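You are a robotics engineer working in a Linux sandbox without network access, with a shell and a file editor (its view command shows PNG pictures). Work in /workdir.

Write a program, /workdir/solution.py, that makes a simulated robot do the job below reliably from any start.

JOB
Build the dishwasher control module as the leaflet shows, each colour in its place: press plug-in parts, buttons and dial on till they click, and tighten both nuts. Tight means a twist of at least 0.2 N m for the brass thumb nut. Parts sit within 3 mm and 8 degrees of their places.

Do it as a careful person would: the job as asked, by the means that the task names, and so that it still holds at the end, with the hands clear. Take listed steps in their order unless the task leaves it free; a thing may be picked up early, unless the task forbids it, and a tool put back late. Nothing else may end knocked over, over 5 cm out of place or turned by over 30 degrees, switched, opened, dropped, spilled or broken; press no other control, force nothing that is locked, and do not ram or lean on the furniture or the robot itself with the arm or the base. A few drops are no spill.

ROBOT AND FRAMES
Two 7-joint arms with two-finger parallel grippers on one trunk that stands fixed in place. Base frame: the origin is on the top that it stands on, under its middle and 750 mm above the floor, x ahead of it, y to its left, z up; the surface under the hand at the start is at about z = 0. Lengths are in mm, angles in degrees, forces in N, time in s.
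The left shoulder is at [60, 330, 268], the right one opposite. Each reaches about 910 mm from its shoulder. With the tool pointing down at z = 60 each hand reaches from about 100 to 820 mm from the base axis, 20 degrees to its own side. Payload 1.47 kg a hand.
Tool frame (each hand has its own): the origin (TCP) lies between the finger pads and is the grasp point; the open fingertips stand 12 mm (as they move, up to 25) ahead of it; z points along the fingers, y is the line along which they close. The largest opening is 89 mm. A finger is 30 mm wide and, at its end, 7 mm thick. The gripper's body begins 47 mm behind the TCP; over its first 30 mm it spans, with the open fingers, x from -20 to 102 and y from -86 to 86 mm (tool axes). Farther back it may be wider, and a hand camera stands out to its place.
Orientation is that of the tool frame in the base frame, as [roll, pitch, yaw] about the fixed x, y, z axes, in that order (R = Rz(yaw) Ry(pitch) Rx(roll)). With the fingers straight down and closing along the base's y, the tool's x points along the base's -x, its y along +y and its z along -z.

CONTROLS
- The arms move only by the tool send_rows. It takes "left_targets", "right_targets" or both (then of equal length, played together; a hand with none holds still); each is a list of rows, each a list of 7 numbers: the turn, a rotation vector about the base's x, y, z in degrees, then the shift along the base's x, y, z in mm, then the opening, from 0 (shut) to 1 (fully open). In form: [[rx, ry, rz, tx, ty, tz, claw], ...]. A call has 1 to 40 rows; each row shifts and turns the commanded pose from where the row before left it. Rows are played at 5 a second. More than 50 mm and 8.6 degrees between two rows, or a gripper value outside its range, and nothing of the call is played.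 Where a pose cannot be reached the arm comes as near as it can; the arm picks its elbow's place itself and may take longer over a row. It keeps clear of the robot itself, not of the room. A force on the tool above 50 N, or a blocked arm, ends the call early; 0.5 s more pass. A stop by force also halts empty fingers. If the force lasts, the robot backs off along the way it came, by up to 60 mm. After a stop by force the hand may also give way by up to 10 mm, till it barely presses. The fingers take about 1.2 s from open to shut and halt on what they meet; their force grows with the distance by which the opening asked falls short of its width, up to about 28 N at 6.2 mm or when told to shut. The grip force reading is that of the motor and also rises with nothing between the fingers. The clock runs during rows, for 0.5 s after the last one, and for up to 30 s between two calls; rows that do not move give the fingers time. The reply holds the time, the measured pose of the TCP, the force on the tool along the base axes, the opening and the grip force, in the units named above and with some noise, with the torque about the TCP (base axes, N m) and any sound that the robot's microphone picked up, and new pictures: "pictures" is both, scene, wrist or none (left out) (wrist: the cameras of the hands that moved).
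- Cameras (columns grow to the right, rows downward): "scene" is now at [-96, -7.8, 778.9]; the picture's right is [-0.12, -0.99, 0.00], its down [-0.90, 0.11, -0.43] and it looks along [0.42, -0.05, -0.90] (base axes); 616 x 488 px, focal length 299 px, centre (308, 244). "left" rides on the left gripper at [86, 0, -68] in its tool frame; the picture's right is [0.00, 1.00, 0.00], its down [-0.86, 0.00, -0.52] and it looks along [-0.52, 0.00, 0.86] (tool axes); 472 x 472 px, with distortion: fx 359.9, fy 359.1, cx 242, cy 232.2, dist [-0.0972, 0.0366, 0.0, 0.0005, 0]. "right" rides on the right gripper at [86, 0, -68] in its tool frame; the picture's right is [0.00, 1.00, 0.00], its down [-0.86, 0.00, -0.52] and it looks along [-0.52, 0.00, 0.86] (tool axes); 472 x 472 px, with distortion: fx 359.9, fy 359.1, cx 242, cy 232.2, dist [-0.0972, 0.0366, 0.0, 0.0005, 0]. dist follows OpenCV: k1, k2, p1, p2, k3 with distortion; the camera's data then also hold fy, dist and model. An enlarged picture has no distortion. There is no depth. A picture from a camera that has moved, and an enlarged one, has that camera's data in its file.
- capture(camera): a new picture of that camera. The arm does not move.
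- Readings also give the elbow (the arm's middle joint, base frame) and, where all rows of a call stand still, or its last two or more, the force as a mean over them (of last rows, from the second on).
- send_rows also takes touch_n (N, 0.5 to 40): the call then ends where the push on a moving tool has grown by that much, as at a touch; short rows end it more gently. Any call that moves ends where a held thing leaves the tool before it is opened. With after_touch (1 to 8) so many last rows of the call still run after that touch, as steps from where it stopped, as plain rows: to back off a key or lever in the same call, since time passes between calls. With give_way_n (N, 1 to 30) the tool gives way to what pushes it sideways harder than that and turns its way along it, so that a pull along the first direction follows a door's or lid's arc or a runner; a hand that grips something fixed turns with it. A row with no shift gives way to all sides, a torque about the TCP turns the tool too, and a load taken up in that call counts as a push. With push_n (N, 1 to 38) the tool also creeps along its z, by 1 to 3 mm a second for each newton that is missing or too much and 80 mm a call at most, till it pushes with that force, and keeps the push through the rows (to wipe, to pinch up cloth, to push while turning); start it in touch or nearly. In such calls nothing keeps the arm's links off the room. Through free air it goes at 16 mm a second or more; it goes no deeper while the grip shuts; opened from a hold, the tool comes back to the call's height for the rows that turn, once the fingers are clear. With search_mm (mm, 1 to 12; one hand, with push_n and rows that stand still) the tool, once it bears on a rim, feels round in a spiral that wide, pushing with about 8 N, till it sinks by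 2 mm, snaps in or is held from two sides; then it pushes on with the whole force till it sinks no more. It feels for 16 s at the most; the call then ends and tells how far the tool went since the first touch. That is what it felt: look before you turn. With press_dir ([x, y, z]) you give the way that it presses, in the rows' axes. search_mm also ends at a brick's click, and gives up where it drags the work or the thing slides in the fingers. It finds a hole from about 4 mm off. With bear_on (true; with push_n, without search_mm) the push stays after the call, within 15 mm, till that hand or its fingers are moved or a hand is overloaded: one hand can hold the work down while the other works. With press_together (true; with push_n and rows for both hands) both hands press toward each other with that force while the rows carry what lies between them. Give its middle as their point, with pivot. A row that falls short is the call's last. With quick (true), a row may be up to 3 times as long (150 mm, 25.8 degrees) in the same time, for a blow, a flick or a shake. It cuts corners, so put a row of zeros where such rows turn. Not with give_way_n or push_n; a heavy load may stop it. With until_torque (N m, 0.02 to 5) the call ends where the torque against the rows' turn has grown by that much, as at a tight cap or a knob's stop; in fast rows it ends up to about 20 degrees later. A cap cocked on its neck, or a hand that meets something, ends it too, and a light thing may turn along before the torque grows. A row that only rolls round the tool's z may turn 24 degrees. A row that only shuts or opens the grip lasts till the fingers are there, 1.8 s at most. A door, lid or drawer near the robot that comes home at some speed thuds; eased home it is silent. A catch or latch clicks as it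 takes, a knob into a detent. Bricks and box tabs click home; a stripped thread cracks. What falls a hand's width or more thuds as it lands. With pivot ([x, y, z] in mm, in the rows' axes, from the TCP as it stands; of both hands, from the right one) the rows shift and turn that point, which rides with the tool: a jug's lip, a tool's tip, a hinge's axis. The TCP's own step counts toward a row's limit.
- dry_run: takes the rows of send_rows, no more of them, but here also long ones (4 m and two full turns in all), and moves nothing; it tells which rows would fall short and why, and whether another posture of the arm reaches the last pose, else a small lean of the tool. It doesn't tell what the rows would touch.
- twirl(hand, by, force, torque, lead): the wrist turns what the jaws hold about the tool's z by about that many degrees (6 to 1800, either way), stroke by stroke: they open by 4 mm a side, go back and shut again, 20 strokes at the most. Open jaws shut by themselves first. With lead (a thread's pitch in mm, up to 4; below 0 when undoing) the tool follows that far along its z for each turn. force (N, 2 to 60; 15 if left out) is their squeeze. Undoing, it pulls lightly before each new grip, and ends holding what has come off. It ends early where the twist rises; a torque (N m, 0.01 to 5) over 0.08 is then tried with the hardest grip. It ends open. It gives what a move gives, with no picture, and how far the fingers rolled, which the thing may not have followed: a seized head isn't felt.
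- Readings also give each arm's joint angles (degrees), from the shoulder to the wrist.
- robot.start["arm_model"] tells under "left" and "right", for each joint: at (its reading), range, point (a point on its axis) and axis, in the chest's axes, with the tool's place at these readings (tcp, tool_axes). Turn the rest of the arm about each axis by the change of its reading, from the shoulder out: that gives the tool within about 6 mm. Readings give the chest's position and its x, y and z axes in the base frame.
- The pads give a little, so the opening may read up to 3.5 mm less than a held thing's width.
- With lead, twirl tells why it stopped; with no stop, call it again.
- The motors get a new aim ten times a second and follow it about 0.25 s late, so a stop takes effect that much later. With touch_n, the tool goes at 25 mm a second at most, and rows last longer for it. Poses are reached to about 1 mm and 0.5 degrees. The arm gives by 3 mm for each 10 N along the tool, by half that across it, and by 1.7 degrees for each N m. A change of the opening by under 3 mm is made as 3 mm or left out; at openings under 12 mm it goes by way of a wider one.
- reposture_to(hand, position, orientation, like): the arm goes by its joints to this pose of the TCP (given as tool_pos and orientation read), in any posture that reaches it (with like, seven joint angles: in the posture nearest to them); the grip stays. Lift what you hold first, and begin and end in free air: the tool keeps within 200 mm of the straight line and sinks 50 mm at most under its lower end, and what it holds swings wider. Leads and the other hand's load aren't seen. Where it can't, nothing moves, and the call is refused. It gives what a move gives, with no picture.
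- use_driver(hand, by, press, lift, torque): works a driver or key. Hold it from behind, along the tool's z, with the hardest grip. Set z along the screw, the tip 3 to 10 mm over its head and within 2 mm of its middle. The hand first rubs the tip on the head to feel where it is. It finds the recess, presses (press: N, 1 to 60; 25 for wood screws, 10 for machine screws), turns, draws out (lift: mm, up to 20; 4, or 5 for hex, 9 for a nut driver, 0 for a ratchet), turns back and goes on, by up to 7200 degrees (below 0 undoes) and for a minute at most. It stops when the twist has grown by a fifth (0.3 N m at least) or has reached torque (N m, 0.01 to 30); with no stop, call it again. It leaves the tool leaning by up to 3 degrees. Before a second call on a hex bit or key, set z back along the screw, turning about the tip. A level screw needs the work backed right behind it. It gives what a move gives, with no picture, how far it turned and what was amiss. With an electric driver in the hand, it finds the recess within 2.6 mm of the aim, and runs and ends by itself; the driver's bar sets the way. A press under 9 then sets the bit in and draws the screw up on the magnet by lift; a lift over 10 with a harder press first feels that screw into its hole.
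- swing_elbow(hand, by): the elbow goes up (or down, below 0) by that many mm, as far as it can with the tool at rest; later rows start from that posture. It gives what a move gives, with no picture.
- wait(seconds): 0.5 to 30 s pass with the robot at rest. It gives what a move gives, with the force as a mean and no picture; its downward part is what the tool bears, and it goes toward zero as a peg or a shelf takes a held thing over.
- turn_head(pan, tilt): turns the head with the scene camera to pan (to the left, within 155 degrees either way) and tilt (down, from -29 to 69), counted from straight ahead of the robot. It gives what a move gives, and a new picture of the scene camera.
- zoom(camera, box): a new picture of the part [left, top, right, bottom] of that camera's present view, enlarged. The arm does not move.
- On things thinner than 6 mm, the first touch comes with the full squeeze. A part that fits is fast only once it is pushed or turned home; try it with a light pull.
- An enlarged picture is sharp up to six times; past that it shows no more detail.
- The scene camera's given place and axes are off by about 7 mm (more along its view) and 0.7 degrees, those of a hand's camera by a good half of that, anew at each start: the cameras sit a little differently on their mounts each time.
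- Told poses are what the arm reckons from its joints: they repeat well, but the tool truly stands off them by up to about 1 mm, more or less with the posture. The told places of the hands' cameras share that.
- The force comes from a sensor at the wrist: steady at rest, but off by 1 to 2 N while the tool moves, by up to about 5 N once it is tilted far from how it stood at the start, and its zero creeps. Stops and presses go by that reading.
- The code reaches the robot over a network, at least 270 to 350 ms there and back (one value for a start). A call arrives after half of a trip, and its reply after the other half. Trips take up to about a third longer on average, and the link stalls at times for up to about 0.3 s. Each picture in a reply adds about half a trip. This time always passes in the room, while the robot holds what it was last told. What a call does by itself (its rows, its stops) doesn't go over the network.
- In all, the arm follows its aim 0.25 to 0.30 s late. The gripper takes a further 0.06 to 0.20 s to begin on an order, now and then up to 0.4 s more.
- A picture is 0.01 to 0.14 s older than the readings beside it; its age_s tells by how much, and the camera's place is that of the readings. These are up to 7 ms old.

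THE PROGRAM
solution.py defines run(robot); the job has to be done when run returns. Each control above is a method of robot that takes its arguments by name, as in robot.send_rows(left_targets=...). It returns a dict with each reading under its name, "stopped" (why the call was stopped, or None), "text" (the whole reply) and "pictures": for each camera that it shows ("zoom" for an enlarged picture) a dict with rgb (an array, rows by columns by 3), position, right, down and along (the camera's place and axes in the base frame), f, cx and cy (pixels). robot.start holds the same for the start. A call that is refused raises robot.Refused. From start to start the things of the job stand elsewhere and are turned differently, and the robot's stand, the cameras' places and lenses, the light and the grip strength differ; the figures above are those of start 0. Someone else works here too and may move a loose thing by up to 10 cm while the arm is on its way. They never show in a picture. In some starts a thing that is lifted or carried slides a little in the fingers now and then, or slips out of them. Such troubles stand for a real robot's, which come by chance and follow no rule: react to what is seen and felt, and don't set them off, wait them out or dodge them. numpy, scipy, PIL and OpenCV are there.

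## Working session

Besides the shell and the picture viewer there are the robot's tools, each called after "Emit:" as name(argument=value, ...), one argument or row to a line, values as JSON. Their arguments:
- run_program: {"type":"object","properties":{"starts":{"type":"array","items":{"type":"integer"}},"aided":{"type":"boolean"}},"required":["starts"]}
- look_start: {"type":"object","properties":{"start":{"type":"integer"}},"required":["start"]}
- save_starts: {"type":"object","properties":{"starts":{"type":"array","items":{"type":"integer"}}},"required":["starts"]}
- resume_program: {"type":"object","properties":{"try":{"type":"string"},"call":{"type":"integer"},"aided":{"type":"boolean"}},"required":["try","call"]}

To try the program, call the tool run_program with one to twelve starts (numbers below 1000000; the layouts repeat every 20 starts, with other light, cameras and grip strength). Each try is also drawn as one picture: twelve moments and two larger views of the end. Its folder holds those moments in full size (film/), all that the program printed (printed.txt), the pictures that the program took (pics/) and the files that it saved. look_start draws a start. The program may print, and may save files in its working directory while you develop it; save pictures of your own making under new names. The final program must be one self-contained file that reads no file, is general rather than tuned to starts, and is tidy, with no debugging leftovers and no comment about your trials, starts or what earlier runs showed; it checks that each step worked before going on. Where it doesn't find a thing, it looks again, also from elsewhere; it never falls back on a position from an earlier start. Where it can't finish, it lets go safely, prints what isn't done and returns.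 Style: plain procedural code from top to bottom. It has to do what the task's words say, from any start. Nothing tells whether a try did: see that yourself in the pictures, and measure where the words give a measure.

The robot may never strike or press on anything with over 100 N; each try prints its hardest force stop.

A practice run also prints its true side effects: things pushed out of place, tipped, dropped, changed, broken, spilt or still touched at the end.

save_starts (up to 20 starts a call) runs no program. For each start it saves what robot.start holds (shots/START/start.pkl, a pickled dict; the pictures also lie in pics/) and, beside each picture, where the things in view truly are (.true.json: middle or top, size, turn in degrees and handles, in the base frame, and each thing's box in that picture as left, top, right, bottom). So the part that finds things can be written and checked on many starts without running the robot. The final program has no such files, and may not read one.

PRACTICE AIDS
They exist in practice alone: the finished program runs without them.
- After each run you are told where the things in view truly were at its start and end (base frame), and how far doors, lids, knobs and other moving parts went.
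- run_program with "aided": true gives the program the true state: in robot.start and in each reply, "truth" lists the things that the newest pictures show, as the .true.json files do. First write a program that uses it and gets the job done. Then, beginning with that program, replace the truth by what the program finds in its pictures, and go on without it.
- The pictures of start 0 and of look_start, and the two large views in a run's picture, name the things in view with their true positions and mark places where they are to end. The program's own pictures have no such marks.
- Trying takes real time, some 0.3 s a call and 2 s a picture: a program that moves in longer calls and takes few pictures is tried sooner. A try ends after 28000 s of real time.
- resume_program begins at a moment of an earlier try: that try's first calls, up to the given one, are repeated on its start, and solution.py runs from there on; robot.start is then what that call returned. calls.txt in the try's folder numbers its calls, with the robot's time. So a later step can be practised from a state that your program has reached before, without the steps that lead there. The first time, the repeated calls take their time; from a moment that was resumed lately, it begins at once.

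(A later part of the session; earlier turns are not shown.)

View /workdir/runs/021_start4/film.png

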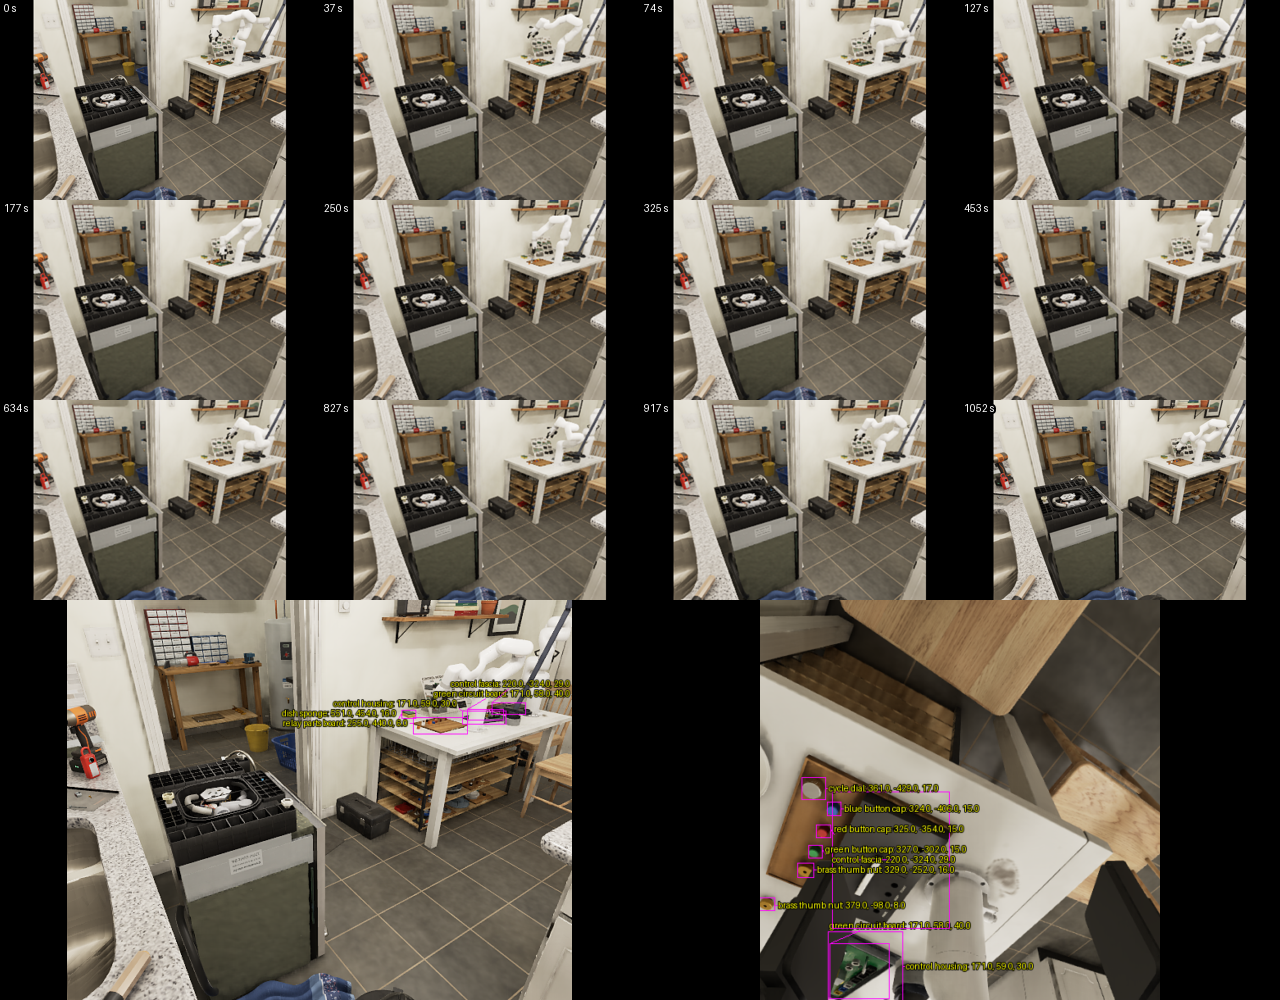

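```bash
cd /workdir; wc -l dev/sol/*
```

```text
   276 dev/sol/a_model.py
   258 dev/sol/b_vision.py
   314 dev/sol/c_search.py
   177 dev/sol/d_reach.py
   179 dev/sol/e_move.py
   200 dev/sol/f_stock.py
   281 dev/sol/g_handle.py
   252 dev/sol/h_fit.py
    82 dev/sol/i_run.py
   138 dev/sol/z_debug.py
  2157 total
```

```bash
cd /workdir; cat dev/sol/a_model.py dev/sol/c_search.py
```

```text
"""Builds the dishwasher control module in the order of its leaflet.

Things are found with the hand cameras by fitting their edges. Lengths are in mm, angles in
degrees, and a pose is a 4 x 4 matrix in the base frame.
"""
from collections import Counter
from functools import lru_cache
from itertools import islice, product

import cv2
import numpy as np
from scipy.spatial.transform import Rotation


# ---------------------------------------------------------------------------------------------
# The kit
# ---------------------------------------------------------------------------------------------

def box(x, y, width, depth, low, high):
    """An upright block; with low equal to high, a flat rectangular mark."""
    return x, y, width, depth, low, high, False


def disc(x, y, radius, low, high):
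    """An upright cylinder; with low equal to high, a flat round mark."""
    return x, y, 2 * radius, 2 * radius, low, high, True


# Small parts about their middles. "marked" is the end (1 top, -1 bottom) that bears a mark or a
# hole, "bare" is how much of the lower end the fingers leave free.
PARTS = {
    "relay": dict(size=(20, 16, 22), marked=1, bare=8, solids=[box(0, 0, 19.7, 15.7, -10.8, 10.8)]),
    "fuse": dict(size=(12, 12, 18), marked=0, bare=8,
                 solids=[disc(0, 0, 6, -7.6, 8.3), disc(0, 0, 6, -6, -6), disc(0, 0, 5, -9, -7.6),
                         disc(0, 0, 3, 9.2, 9.2)]),
    "buzzer": dict(size=(18, 18, 17), marked=1, bare=8, solids=[disc(0, 0, 9, -8.2, 8.2)]),
    "display": dict(size=(46, 20, 22), marked=0, bare=8,
                    solids=[box(0, 0, 45.7, 19.7, -10.8, 10.8), box(0, 0, 42, 16, 11, 11)]),
    "plug": dict(size=(14, 12, 18), marked=1, bare=8, solids=[box(0, 0, 13.8, 11.8, -8.9, 8.9)]),
    "nut": dict(size=(26, 26, 15), marked=0, bare=3,
                solids=[disc(0, 0, 12.7, -2.5, 6.7), disc(0, 0, 3.2, 7.5, 7.5), disc(0, 0, 8, -7.5, -2.5)]),
    "cap": dict(size=(18, 18, 13), marked=-1, bare=3, solids=[disc(0, 0, 9, -6.2, 5.8)]),
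    "dial": dict(size=(28, 28, 18), marked=-1, bare=3, solids=[disc(0, 0, 13.8, -8.7, 8.2)]),
}

# The leaflet's steps: a part's name, and where its foot is to stand in the housing's frame.
PLUG_INS = [("relay", -72, 42, 22), ("relay", -38, 42, 22), ("relay", -4, 42, 22),
            ("fuse", -76, 0, 22), ("fuse", -46, 0, 22), ("buzzer", 48, 0, 22), ("display", 42, -42, 22),
            ("white plug", 32, 42, 22), ("blue plug", 58, 42, 22), ("yellow plug", 84, 42, 22)]
NUTS = [("nut", -108, 10, 50), ("nut", 108, 10, 50)]
KNOBS = [("blue cap", -90, -42, 50.5), ("white cap", -62, -42, 50.5), ("red cap", -34, -42, 50.5),
         ("green cap", -6, -42, 50.5), ("dial", 92, -42, 50.5)]
STEPS = [("board", 0, 0, 18), *PLUG_INS, ("fascia", 0, 0, 24), *NUTS, *KNOBS]

# Colour ranges: hue (degrees), saturation, brightness (0 to 255).
COLOURS = {
    "relay": ((10, 42), (.45, 1), (70, 255)), "fuse": ((-12, 26), (.35, 1), (35, 255)),
    "buzzer": ((-180, 180), (0, .5), (0, 105)), "display": ((-180, 180), (0, .3), (95, 255)),
    "nut": ((25, 62), (.3, 1), (50, 255)), "dial": ((-180, 180), (0, .35), (45, 255)),
    "white": ((-180, 180), (0, .28), (106, 255)), "blue": ((-165, -115), (.4, 1), (50, 255)),
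    "yellow": ((44, 75), (.45, 1), (80, 255)), "red": ((-18, 14), (.55, 1), (60, 255)),
    "green": ((95, 170), (.35, 1), (45, 255)),
}


def socket(name, x, y):
    width, depth, _ = PARTS[name.split()[-1]]["size"]
    is_round = width == depth
    return [(x, y, width + 5.4 + .6 * is_round, depth + 5.4 + .6 * is_round, 2, 10, is_round)]


# Large things about the middles of their undersides. Those that are carried have a "grip": where
# the fingertips go, with the heading of the camera beside them and the width between them.
STUDS = [(x, y) for _, x, y, _ in NUTS]
STEMS = [(x, y) for _, x, y, _ in KNOBS]
STUD_SOLIDS = [disc(x, y, 7, 6, 18) for x, y in STUDS] + [disc(x, y, 3, 18, 58) for x, y in STUDS]
LARGE = {
    "housing": dict(size=(280, 160), solids=(
        [box(0, 0, 280, 160, 0, 6)]
        + [box(0, y, 264, 2.8, 6, 24) for y in (-70.6, 70.6)]
        + [box(x, 0, 2.8, 144, 6, 24) for x in (-130.6, 130.6)]
        + [box(0, y, 200, 4, 6, 18) for y in (-42, 0, 42)] + STUD_SOLIDS)),
    "board": dict(size=(240, 120), grip=(0, 0, 10), heading=90, width=34, solids=(
        [box(0, 0, 240, 120, 0, 2), box(0, 0, 34, 20, 2, 25), box(0, 0, 18, 28, 2, 21)]
        + [solid for name, x, y, _ in PLUG_INS for solid in socket(name, x, y)]
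        + [disc(x, y, 3.5, 2, 2) for x, y in STUDS] + [disc(80, y, 3.5, 2, 12) for y in (6, -8)]
        + [box(x, y, 12, 12, 2, 6.7) for x, y in STEMS] + [disc(x, y, 5, 6.7, 31.5) for x, y in STEMS]
        + [disc(x, y, 3, 31.5, 42 if x > 0 else 39) for x, y in STEMS])),
    "fascia": dict(size=(264, 144), grip=(0, 8, 29), heading=0, width=12, solids=(
        [box(0, 0, 264, 144, 0, 26), box(0, 8, 95.5, 11.6, 34, 41), box(42, -42, 44, 18, 26, 26)]
        + [disc(x, y, 3.5, 26, 26) for x, y in STUDS] + [disc(x, y, 6.4, 26, 26) for x, y in STEMS])),
    "tray": dict(size=(280, 250), solids=(
        [box(0, 0, 280, 250, 0, 8)]
        + [box(0, y, 280, 5, 8, 11) for y in (-122.5, 122.5)]
        + [box(x, 0, 5, 250, 8, 11) for x in (-137.5, 137.5)])),
}
TRAY_TOP = 8
TRAY_RIM = 11
THREAD_PITCH = 1.0
THREAD_LENGTH = 6.0

# ---------------------------------------------------------------------------------------------
# The robot, and what the program knows as it goes
# ---------------------------------------------------------------------------------------------

HANDS = ("left", "right")
FULL_OPENING = 88.7
CAMERA_PLACE = np.array([86.4, 0, -67.5])
CAMERA_AXES = np.array([[0, 1, 0], [-.857, 0, -.5153], [-.5153, 0, .857]]).T

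STATE = {}


class Setback(Exception):
    """A step went wrong in a way that looking again and retrying may mend."""


# ---------------------------------------------------------------------------------------------
# Geometry
# ---------------------------------------------------------------------------------------------

UP = np.array([0, 0, 1.])


def turn(axis, angle):
    pose = np.eye(4)
    pose[:3, :3] = Rotation.from_euler(axis, angle, degrees=True).as_matrix()
    return pose


def shift(x, y, z):
    pose = np.eye(4)
    pose[:3, 3] = x, y, z
    return pose


def inverse(pose):
    return np.linalg.inv(pose)


def carry(pose, points):
    return np.asarray(points, float) @ pose[:3, :3].T + pose[:3, 3]


def nudged(pose, step, axes):
    """The pose shifted by step[:3] and turned about its own origin by step[3:], along these axes."""
    moved = pose.copy()
    moved[:3, :3] = Rotation.from_rotvec(axes @ step[3:], degrees=True).as_matrix() @ pose[:3, :3]
    moved[:3, 3] += axes @ step[:3]
    return moved


def wrap(angle):
    return (angle + 180) % 360 - 180


def heading(vector):
    return np.degrees(np.arctan2(vector[1], vector[0]))


def lean_of(pose):
    """The angle between a thing's own z and the vertical."""
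    return np.degrees(np.arccos(np.clip(pose[2, 2], -1, 1)))


def raised(pose, height):
    return shift(0, 0, height) @ pose


def turn_between(pose, goal):
    """The rotation vector that turns a pose into the goal, or rows of them."""
    rotation = goal[..., :3, :3] @ np.swapaxes(pose[..., :3, :3], -1, -2)
    return Rotation.from_matrix(rotation).as_rotvec(degrees=True)


def laid_flat(pose, z):
    return shift(*pose[:2, 3], z) @ turn("z", heading(pose[:3, 0]))


def apart(pose, other):
    return np.linalg.norm(pose[:3, 3] - other[:3, 3])


def alike(pose, other, distance, angle):
    return apart(pose, other) < distance and np.linalg.norm(turn_between(pose, other)) < angle


def pointing(azimuth, tilt=0):
    """The tool's attitude: fingers down, camera toward the azimuth, camera side raised by the tilt."""
    return turn("z", azimuth) @ turn("y", -tilt) @ turn("x", 180)


def azimuth_of(tool):
    return heading(tool[:3, 1]) + 90


def tilt_of(tool):
    return np.degrees(np.arctan2(tool[2, 0], -tool[2, 2]))


def tip_length(opening):
    """How far the fingertips stand ahead of the TCP."""
    return 25.4 - 9.5 * ((opening - 18) / 70.7) ** 2


def spec_of(name):
    """What is known of a kind of thing; the "unit" is the housing with all that has been fitted."""
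    if name == "unit":
        return STATE["built"]
    return LARGE[name] if name in LARGE else PARTS[name.split()[-1]]


def is_small(name):
    return name.split()[-1] in PARTS


def is_round(name):
    return spec_of(name)["solids"][0][6]


def extent(name, pose, direction):
    """How long a small part is in this direction."""
    size, along = spec_of(name)["size"], np.abs(np.asarray(direction) @ pose[:3, :3])
    return size[0] * np.hypot(*along[:2]) + size[2] * along[2] if is_round(name) else along @ size


def make_shape(solids, spacing):
    """Points and tangents along all edges of the solids."""
    points, tangents = [], []
    for x, y, width, depth, low, high, rounded in solids:
        ends = []
        corners = [(x + a * width / 2, y + b * depth / 2) for a, b in ((-1, -1), (1, -1), (1, 1), (-1, 1))]
        for z in {low, high}:
            if rounded:
                angles = np.linspace(0, 2 * np.pi, max(8, int(np.pi * width / spacing)), endpoint=False)
                cos, sin = np.cos(angles), np.sin(angles)
                points += list(np.c_[x + width / 2 * cos, y + width / 2 * sin, z + 0 * cos])
                tangents += list(np.c_[-sin, cos, 0 * cos])
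            else:
                ends += [((*corners[k - 1], z), (*corners[k], z)) for k in range(4)]
        if not rounded:
            ends += [((*corner, low), (*corner, high)) for corner in corners]
        for start, end in np.array(ends, float):
            length = np.linalg.norm(end - start)
            count = int(length / spacing) if length > 4.5 else 0
            points += [start + (end - start) * (k + 1) / (count + 1) for k in range(count)]
            tangents += [(end - start) / max(length, 1)] * count
    return dict(solids=np.array(solids, float), points=np.array(points), tangents=np.array(tangents),
                spacing=spacing)


def shape_of(name):
    spec = spec_of(name)
    if "shape" not in spec:
        spec["shape"] = make_shape(spec["solids"], 1.5 if is_small(name) else 5)
    return spec["shape"]


def hidden(points, eye, solids):
    """Which of the points the solids hide from the eye."""
    solids = solids[solids[:, 5] > solids[:, 4]]
    ray = (eye - points)[:, None] + 1e-9
    middle = np.c_[solids[:, :2], (solids[:, 4] + solids[:, 5]) / 2]
    half = np.c_[solids[:, 2:4], solids[:, 5] - solids[:, 4]] / 2 - .1
    offset = points[:, None] - middle
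    first, second = (-half - offset) / ray, (half - offset) / ray
    enter, leave = np.minimum(first, second).max(2), np.maximum(first, second).min(2)
    a = (ray[..., :2] ** 2).sum(2)
    b = (ray[..., :2] * offset[..., :2]).sum(2)
    root = np.sqrt(np.maximum(b * b - a * ((offset[..., :2] ** 2).sum(2) - half[:, 0] ** 2), 0))
    rounded = solids[:, 6] > 0
    enter = np.where(rounded, np.maximum(enter, (-b - root) / a), enter)
    leave = np.where(rounded, np.minimum(leave, (-b + root) / a), leave)
    return (leave > np.maximum(enter, 0)).any(1)


# ---------------------------------------------------------------------------------------------
# Making out the things on the bench
# ---------------------------------------------------------------------------------------------

SURE = .53
CLUTTER_LEVELS = 0, 45, 90
CELL = 2
MAP_CORNER = np.array([-100, -860])
MAP_SIZE = 460, 860
MAP_PLACES = np.indices(MAP_SIZE).transpose(1, 2, 0) * CELL + MAP_CORNER


def cells_of(points):
    """The map's rows and columns under these points."""
    cells = np.round((np.asarray(points)[..., :2] - MAP_CORNER) / CELL).astype(int)
    return cells[..., 0].clip(0, MAP_SIZE[0] - 1), cells[..., 1].clip(0, MAP_SIZE[1] - 1)


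def distances_from(place):
    return np.linalg.norm(MAP_PLACES - place[:2], axis=2)


def round_kernel(radius):
    return cv2.getStructuringElement(cv2.MORPH_ELLIPSE, (2 * round(radius / CELL) + 1,) * 2)


def grown(image, radius):
    return cv2.dilate(image.astype(np.float32), round_kernel(radius))


def depth_inside(region):
    return cv2.distanceTransform(region.astype(np.uint8), cv2.DIST_L2, 3) * CELL


def onto_map(view, image, z):
    """An image of this view as it lies on the level z, and which cells of the map it shows."""
    points = np.insert(MAP_PLACES.reshape(-1, 2), 2, z, axis=1)
    seen = in_sight(view, points).reshape(MAP_SIZE)
    values = sample(image, project(view, points).reshape(*MAP_SIZE, 2))
    return values, cv2.erode(seen.astype(np.uint8), round_kernel(8)) > 0


def peaks_of(values, spacing, least):
    """Cells whose values stand above their surroundings, the highest first."""
    cells = np.argwhere((values == cv2.dilate(values, round_kernel(spacing))) & (values > least))
    return cells[np.argsort(-values[tuple(cells.T)])]


def height_map(things):
    """A map of the tops of these things."""
    angles = np.radians(np.arange(0, 360, 30))
    rims = np.array([(1, 1), (1, -1), (-1, 1), (-1, -1)]), np.c_[np.cos(angles), np.sin(angles)]
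    hulls = [carry(thing["pose"], [(x + a * width / 2, y + b * depth / 2, z)
                                   for a, b in rims[rounded] for z in (low, high)])
             for thing in things for x, y, width, depth, low, high, rounded in spec_of(thing["name"])["solids"]]
    heights = np.zeros(MAP_SIZE, np.float32)
    for corners in sorted(hulls, key=lambda corners: corners[:, 2].max()):
        outline = np.round((corners[:, :2] - MAP_CORNER)[:, ::-1] / CELL * 16).astype(np.int32)
        cv2.fillConvexPoly(heights, cv2.convexHull(outline), corners[:, 2].max(), shift=4)
    return heights


def support_under(place):
    """The height of what a thing at this place rests on."""
    half = np.array(LARGE["tray"]["size"]) / 2
    offsets = [carry(inverse(tray["pose"]), [*place[:2], 0])[:2] for tray in STATE["trays"]]
    return TRAY_TOP if any((np.abs(offset) < half).all() for offset in offsets) else 0


def hsv_of(rgb):
    hue, saturation, brightness = np.moveaxis(cv2.cvtColor(rgb.reshape(1, -1, 3), cv2.COLOR_RGB2HSV), 2, 0)
    return [channel.reshape(rgb.shape[:-1]) for channel in (wrap(hue), saturation, brightness)]


def has_colour(name, rgb):
    ranges = COLOURS[name.split()[0]]
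    return np.all([(low <= value) & (value <= high) for value, (low, high) in zip(hsv_of(rgb), ranges)], 0)


def likeness(name, view):
    """From 0 to 1: how far each pixel has the colour of this large thing's border."""
    hue, saturation, brightness = hsv_of(view["rgb"])
    dark = (2.2 - 2.5 * brightness / np.percentile(brightness, 85)).clip(0, 1)
    if name == "board":
        return (hue > 95) & (hue < 175) & (saturation > .3)
    if name == "tray":
        return np.where((hue > 10) & (hue < 50) & (saturation > .35), 1, dark / 2)
    return dark * (saturation < .35)


def rough_places(name, views):
    """Scores and poses at which a rectangle of a large thing's size and colour stands out."""
    total, count = np.zeros((2, *MAP_SIZE), np.float32)
    for view in views:
        values, seen = onto_map(view, likeness(name, view).astype(np.float32), 25 if name == "fascia" else 10)
        total, count = total + values * seen, count + seen
    share = np.where(count > 0, total / np.maximum(count, 1), .3).astype(np.float32)
    offsets = np.indices((201, 201)).transpose(1, 2, 0) * CELL - 100 * CELL
    half, angles, scores = np.array(spec_of(name)["size"]) / 2, np.arange(0, 180, 3), []
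    for angle in angles:
        beyond = (np.abs(offsets @ turn("z", angle)[:2, :2]) - half).max(2)
        inside, around = (beyond < 0) & (beyond > -14), (beyond > 0) & (beyond < 14)
        scores.append(cv2.filter2D(share, -1, inside / inside.sum() - around / around.sum()))
    scores = np.array(scores)
    cells = [(i, j) for i, j in peaks_of(scores.max(0), 100, .25) if abs(MAP_PLACES[i, j, 1]) < 620]
    return [(scores[:, i, j].max(), shift(*MAP_PLACES[i, j], 0) @ turn("z", angles[scores[:, i, j].argmax()]))
            for i, j in cells[:3]]


def best_view(name, views, pose):
    return max(views, key=lambda view: in_sight(view, carry(pose, shape_of(name)["points"])).sum())


def fit_large(name, view, guess, span, lift=0):
    """Fits a large thing that lies flat, either way round."""
    return best_of([fit_flat(view, shape_of(name), guess @ turn("z", way), span, (-2, -1, 0, 1, 2), 1.5,
                             (9, 9, lift, 0, 0, 5), 6) for way in (0, 180)], guess)


def surety(name, view, quality, pose):
    """A fit's quality, but for the fascia, whose outline is the housing's, no more than that of its face."""
    face = make_shape(LARGE["fascia"]["solids"][1:], 3)
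    return min(quality, fit_quality(match_edges(view, face, pose, .8)) + .1) if name == "fascia" else quality


def leanings(pose, leans):
    """The pose leant by each of these angles in each of eight directions."""
    return [nudged(pose, np.r_[0, 0, 0, lean * np.cos(way), lean * np.sin(way), 0], np.eye(3))
            for lean in leans for way in np.arange(8 if lean else 1) * np.pi / 4]


def at_height(view, pose, z):
    """The pose brought to this height along its line of sight."""
    return shift(*on_level(view, project(view, pose[:3, 3]), z) - pose[:3, 3]) @ pose


def fit_fallen(view, name, place):
    """Fits a large thing that lies near this place, at any turn and maybe propped up on something."""
    shape, level, fits = shape_of(name), np.eye(3)[:2], []
    guesses = [shift(*place[:2], z) @ turn("z", angle) for z in (10, 40) for angle in range(0, 360, 3)]
    rough = []
    for pose in likely_placings(view, shape, guesses, 100, 4, level):
        if len(rough) < 4 and not any(alike(at_height(view, pose, other[2, 3]), other, 12, 5) for other in rough):
            rough.append(pose)
    for pose in rough:
        guesses = [guess for z in range(5, 70, 10) for guess in leanings(at_height(view, pose, z), (0, 7, 14, 21))]
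        fits += [refine(view, shape, start, np.full(6, 20), reaches=(4, 3, 3, 2, 2, 1.2, .8))
                 for start in likely_placings(view, shape, guesses, 10, 2, level)[:5]]
    return best_of(fits, shift(*place))


def find_large(name, views):
    """The pose of a large thing, or None."""
    guesses, fits = [guess for _, guess in rough_places(name, views)], []
    for guess in guesses:
        guess = raised(guess, 0 if name == "unit" else support_under(guess[:3, 3]))
        view = best_view(name, views, guess)
        quality, pose = fit_large(name, view, guess, 12, 2 if STATE["calibrated"] else 8)
        fits.append((surety(name, view, quality, pose), pose))
    for guess in [STATE["fallen"][name], *guesses] if name in STATE["fallen"] else []:
        if best_of(fits, None)[0] < .55:
            view = best_view(name, views, guess)
            quality, pose = fit_fallen(view, name, guess[:3, 3])
            fits.append((surety(name, view, quality, pose), pose))
    quality, pose = best_of(fits, None)
    return pose if quality > .48 else None


def enclosure(view):
    """For each pixel, the weakest of the edges that it meets within a part's width all round."""
    weakest = np.inf
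    for angle in np.radians(np.arange(0, 360, 22.5)):
        cos, sin = float(np.cos(angle)), float(np.sin(angle))
        ray = cv2.line(np.zeros((41, 41), np.uint8), (20 + round(2 * cos), 20 + round(2 * sin)),
                       (20 + round(17 * cos), 20 + round(17 * sin)), 1)
        slope = np.linalg.norm(cos * view["slope_u"] + sin * view["slope_v"], axis=2)
        weakest = np.minimum(weakest, cv2.dilate(slope, ray).clip(0))
    return np.sqrt(weakest)


def blob_scores(views):
    """A map of how clearly every view shows a small closed outline at each place."""
    closed = np.full(MAP_SIZE, np.inf, np.float32)
    for view in views:
        values, seen = onto_map(view, cv2.GaussianBlur(enclosure(view), (0, 0), 2), 14)
        view["remoteness"] = np.where(seen, distances_from(eye_of(view)[:3, 3]), np.inf)
        closed[seen] = np.minimum(closed[seen], values[seen])
    closed[np.isinf(closed)] = 0
    return cv2.GaussianBlur(closed, (0, 0), 1.5)


def clutter_maps(views, known):
    """For each level, where no view sees through to bare bench: other things, and what lies beyond."""
    clear, shown = np.zeros((len(CLUTTER_LEVELS), *MAP_SIZE), bool), np.zeros(MAP_SIZE, bool)
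    for view in views:
        slope = np.sqrt((view["slope_u"] ** 2 + view["slope_v"] ** 2).sum(2))
        values, seen = onto_map(view, slope / (1.5 + view["faint"]), 0)
        edges = cv2.dilate((values > 1).astype(np.uint8), round_kernel(5)) > 0
        _, patches = cv2.connectedComponents((seen & (known | ~edges)).astype(np.uint8), connectivity=4)
        bare, eye = np.isin(patches, patches[known & seen]) & (patches > 0), eye_of(view)[:3, 3]
        clear |= [bare[cells_of(eye[:2] + (MAP_PLACES - eye[:2]) * eye[2] / (eye[2] - z))] for z in CLUTTER_LEVELS]
        shown |= seen
    near_robot = MAP_PLACES[..., 0] < 300
    _, patches, sizes, _ = cv2.connectedComponentsWithStats((~clear[0] & (shown | ~near_robot)).astype(np.uint8))
    large = sizes[:, 2:4].max(1) * CELL > 80
    return large[patches] & (patches > 0) & ~np.logical_or.accumulate(clear)


def rest_poses(name, place):
    """The ways in which a small part can rest at this place."""
    width, depth, height = spec_of(name)["size"]
    ways = [(height, np.eye(4)), (depth, turn("x", 90))]
    if not is_round(name):
        ways.append((width, turn("y", 90)))
    if not spec_of(name)["marked"]:
        ways.append((height, turn("x", 180)))
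    return [shift(*place[:2], support_under(place) + tall / 2) @ way for tall, way in ways]


def fit_resting(view, name, rest, span):
    """Fits a small part that rests in this way, at any turn."""
    spec, on_end = spec_of(name), abs(rest[2, 2]) > .7
    spins = on_end and is_round(name)
    angles = (0,) if spins else np.arange(0, 180 if on_end or spec["marked"] else 360, 160 / max(spec["size"]))
    return fit_flat(view, shape_of(name), rest, span, angles, slack=(9, 9, .5, 1, 1, 0 if spins else 9))


def fit_leaning(view, name, pose):
    """Fits a small part that is propped up on something, near this pose."""
    guesses = [raised(guess, lean / 8) for lean in (12, 24) for guess in leanings(pose, [lean])]
    placings = likely_placings(view, shape_of(name), guesses, 6, 1, np.eye(3)[:2])[:4]
    return best_of([refine(view, shape_of(name), start, (9, 9, 2, 9, 9, 9)) for start in placings], pose)


def upper_colours(view, name, pose):
    """Colours from round the face that a part turns upward."""
    half = np.array(spec_of(name)["size"]) / 2
    up = np.abs(pose[2, :3]).argmax()
    angles = np.radians(np.arange(0, 360, 10))
    ring = np.insert(np.c_[np.cos(angles), np.sin(angles)], up, 0, axis=1)
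    if is_round(name):
        points = ring * half * (.7 if up == 2 else (.58, .58, .7))
    else:
        points = ring / np.abs(ring).max(1, keepdims=True) * (half - 1.1)
    points[:, up] = np.sign(pose[2, up]) * (half[up] - (1 if is_round(name) and up < 2 else .3))
    return sample(view["rgb"], project(view, carry(pose, points)))


def right_way_round(view, name, pose):
    """The pose with its ends changed over if the mark, or its absence, on the nearer end says so."""
    spec = spec_of(name)
    if not spec["marked"]:
        return pose
    end = 1 if carry(inverse(pose), eye_of(view)[:3, 3])[2] > 0 else -1
    grid = (np.indices((21, 21)).reshape(2, -1).T - 10) / 10 * .82
    reach = np.linalg.norm(grid, axis=1) if is_round(name) else np.abs(grid).max(1)
    points = np.c_[grid * spec["size"][:2] / 2, np.full(len(grid), spec["size"][2] / 2 * end)]
    tones = 16 * np.sqrt(sample(cv2.GaussianBlur(view["rgb"], (0, 0), 2), project(view, carry(pose, points))))
    unlike = np.linalg.norm(tones - np.median(tones[(reach > .7) & (reach < .85)], 0), axis=1)
    has_mark = np.percentile(unlike[reach < .65], 93) > 34
    return pose if has_mark == (end == spec["marked"]) else pose @ turn("x", 180)


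def identify(view, place, names, span):
    """The part of one of these names that the view shows within span of the place, or None."""
    around = np.c_[(np.indices((17, 17)).reshape(2, -1).T - 8) * 1.5 + place[:2], np.full(289, 15)]
    colours = sample(view["rgb"], project(view, around))
    names = [name for name in names if has_colour(name, colours).sum() > 12]
    found = []
    for kind in {name.split()[-1] for name in names}:
        for rest in rest_poses(kind, place):
            pose = fit_resting(view, kind, rest, span)[1]
            quality, colours = all_round_quality(view, shape_of(kind), pose), upper_colours(view, kind, pose)
            found += [dict(name=name, pose=pose, quality=quality, merit=evidence(view, shape_of(kind), pose, quality))
                      for name in names if name.endswith(kind) and has_colour(name, colours).mean() > .7]
    found.sort(key=lambda thing: -thing["merit"])
    for thing in found[:2] if found and found[0]["quality"] < SURE else []:
        pose = fit_leaning(view, thing["name"], thing["pose"])[1]
        quality = all_round_quality(view, shape_of(thing["name"]), pose)
        if quality > found[0]["quality"] + .1:
            found[0] = dict(thing, pose=pose, quality=quality)
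    if not found or found[0]["quality"] < .45:
        return None
    return dict(found[0], pose=right_way_round(view, found[0]["name"], found[0]["pose"]))


def colour_patches(views, name, z):
    """A map of how far the views show a part's colour round each place on this level."""
    shares = np.zeros(MAP_SIZE, np.float32)
    for view in views:
        values, seen = onto_map(view, has_colour(name, view["rgb"]).astype(np.float32), z)
        shares = np.maximum(shares, values * seen)
    return cv2.GaussianBlur(shares, (0, 0), 4 / CELL)


def fits_in_any_attitude(view, name, place):
    """Fits of a small part near this place, however it lies and at a height still unknown, the best first."""
    shape, guesses, fits = shape_of(name), [], []
    for rest in rest_poses(name, place):
        for angle in range(0, 1 if is_round(name) and abs(rest[2, 2]) > .7 else 180, 15):
            guesses += leanings(shift(*place) @ turn("z", angle) @ shift(*-rest[:3, 3]) @ rest, (0, 14, 28, 42))
    for start in likely_placings(view, shape, guesses, 10.5, 1.5, np.eye(3)[:2])[:30]:
        pose = refine(view, shape, start, (9, 9, 1, 20, 20, 20), reaches=(2.5, 2, 1.2, .8))[1]
        quality = all_round_quality(view, shape, pose)
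        if quality > .33 and has_colour(name, upper_colours(view, name, pose)).mean() > .55:
            fits.append((quality, pose))
    return sorted(fits, key=lambda fit: -fit[0])[:8]


def fit_from_two_sides(view, other, name, pose):
    """Finds how far along the one view's line of sight the other view shows a part, and fits it to both."""
    guesses = [at_height(view, pose, pose[2, 3] + z) for z in range(-20, 31, 2)]
    return best_of([refine(other, shape_of(name), start, np.full(6, 20), reaches=(2.5, 2, 1.2, .8), other_views=[view])
                    for start in likely_placings(other, shape_of(name), guesses, 1.5, 1.5, np.eye(3)[:2])[:2]], pose)
```

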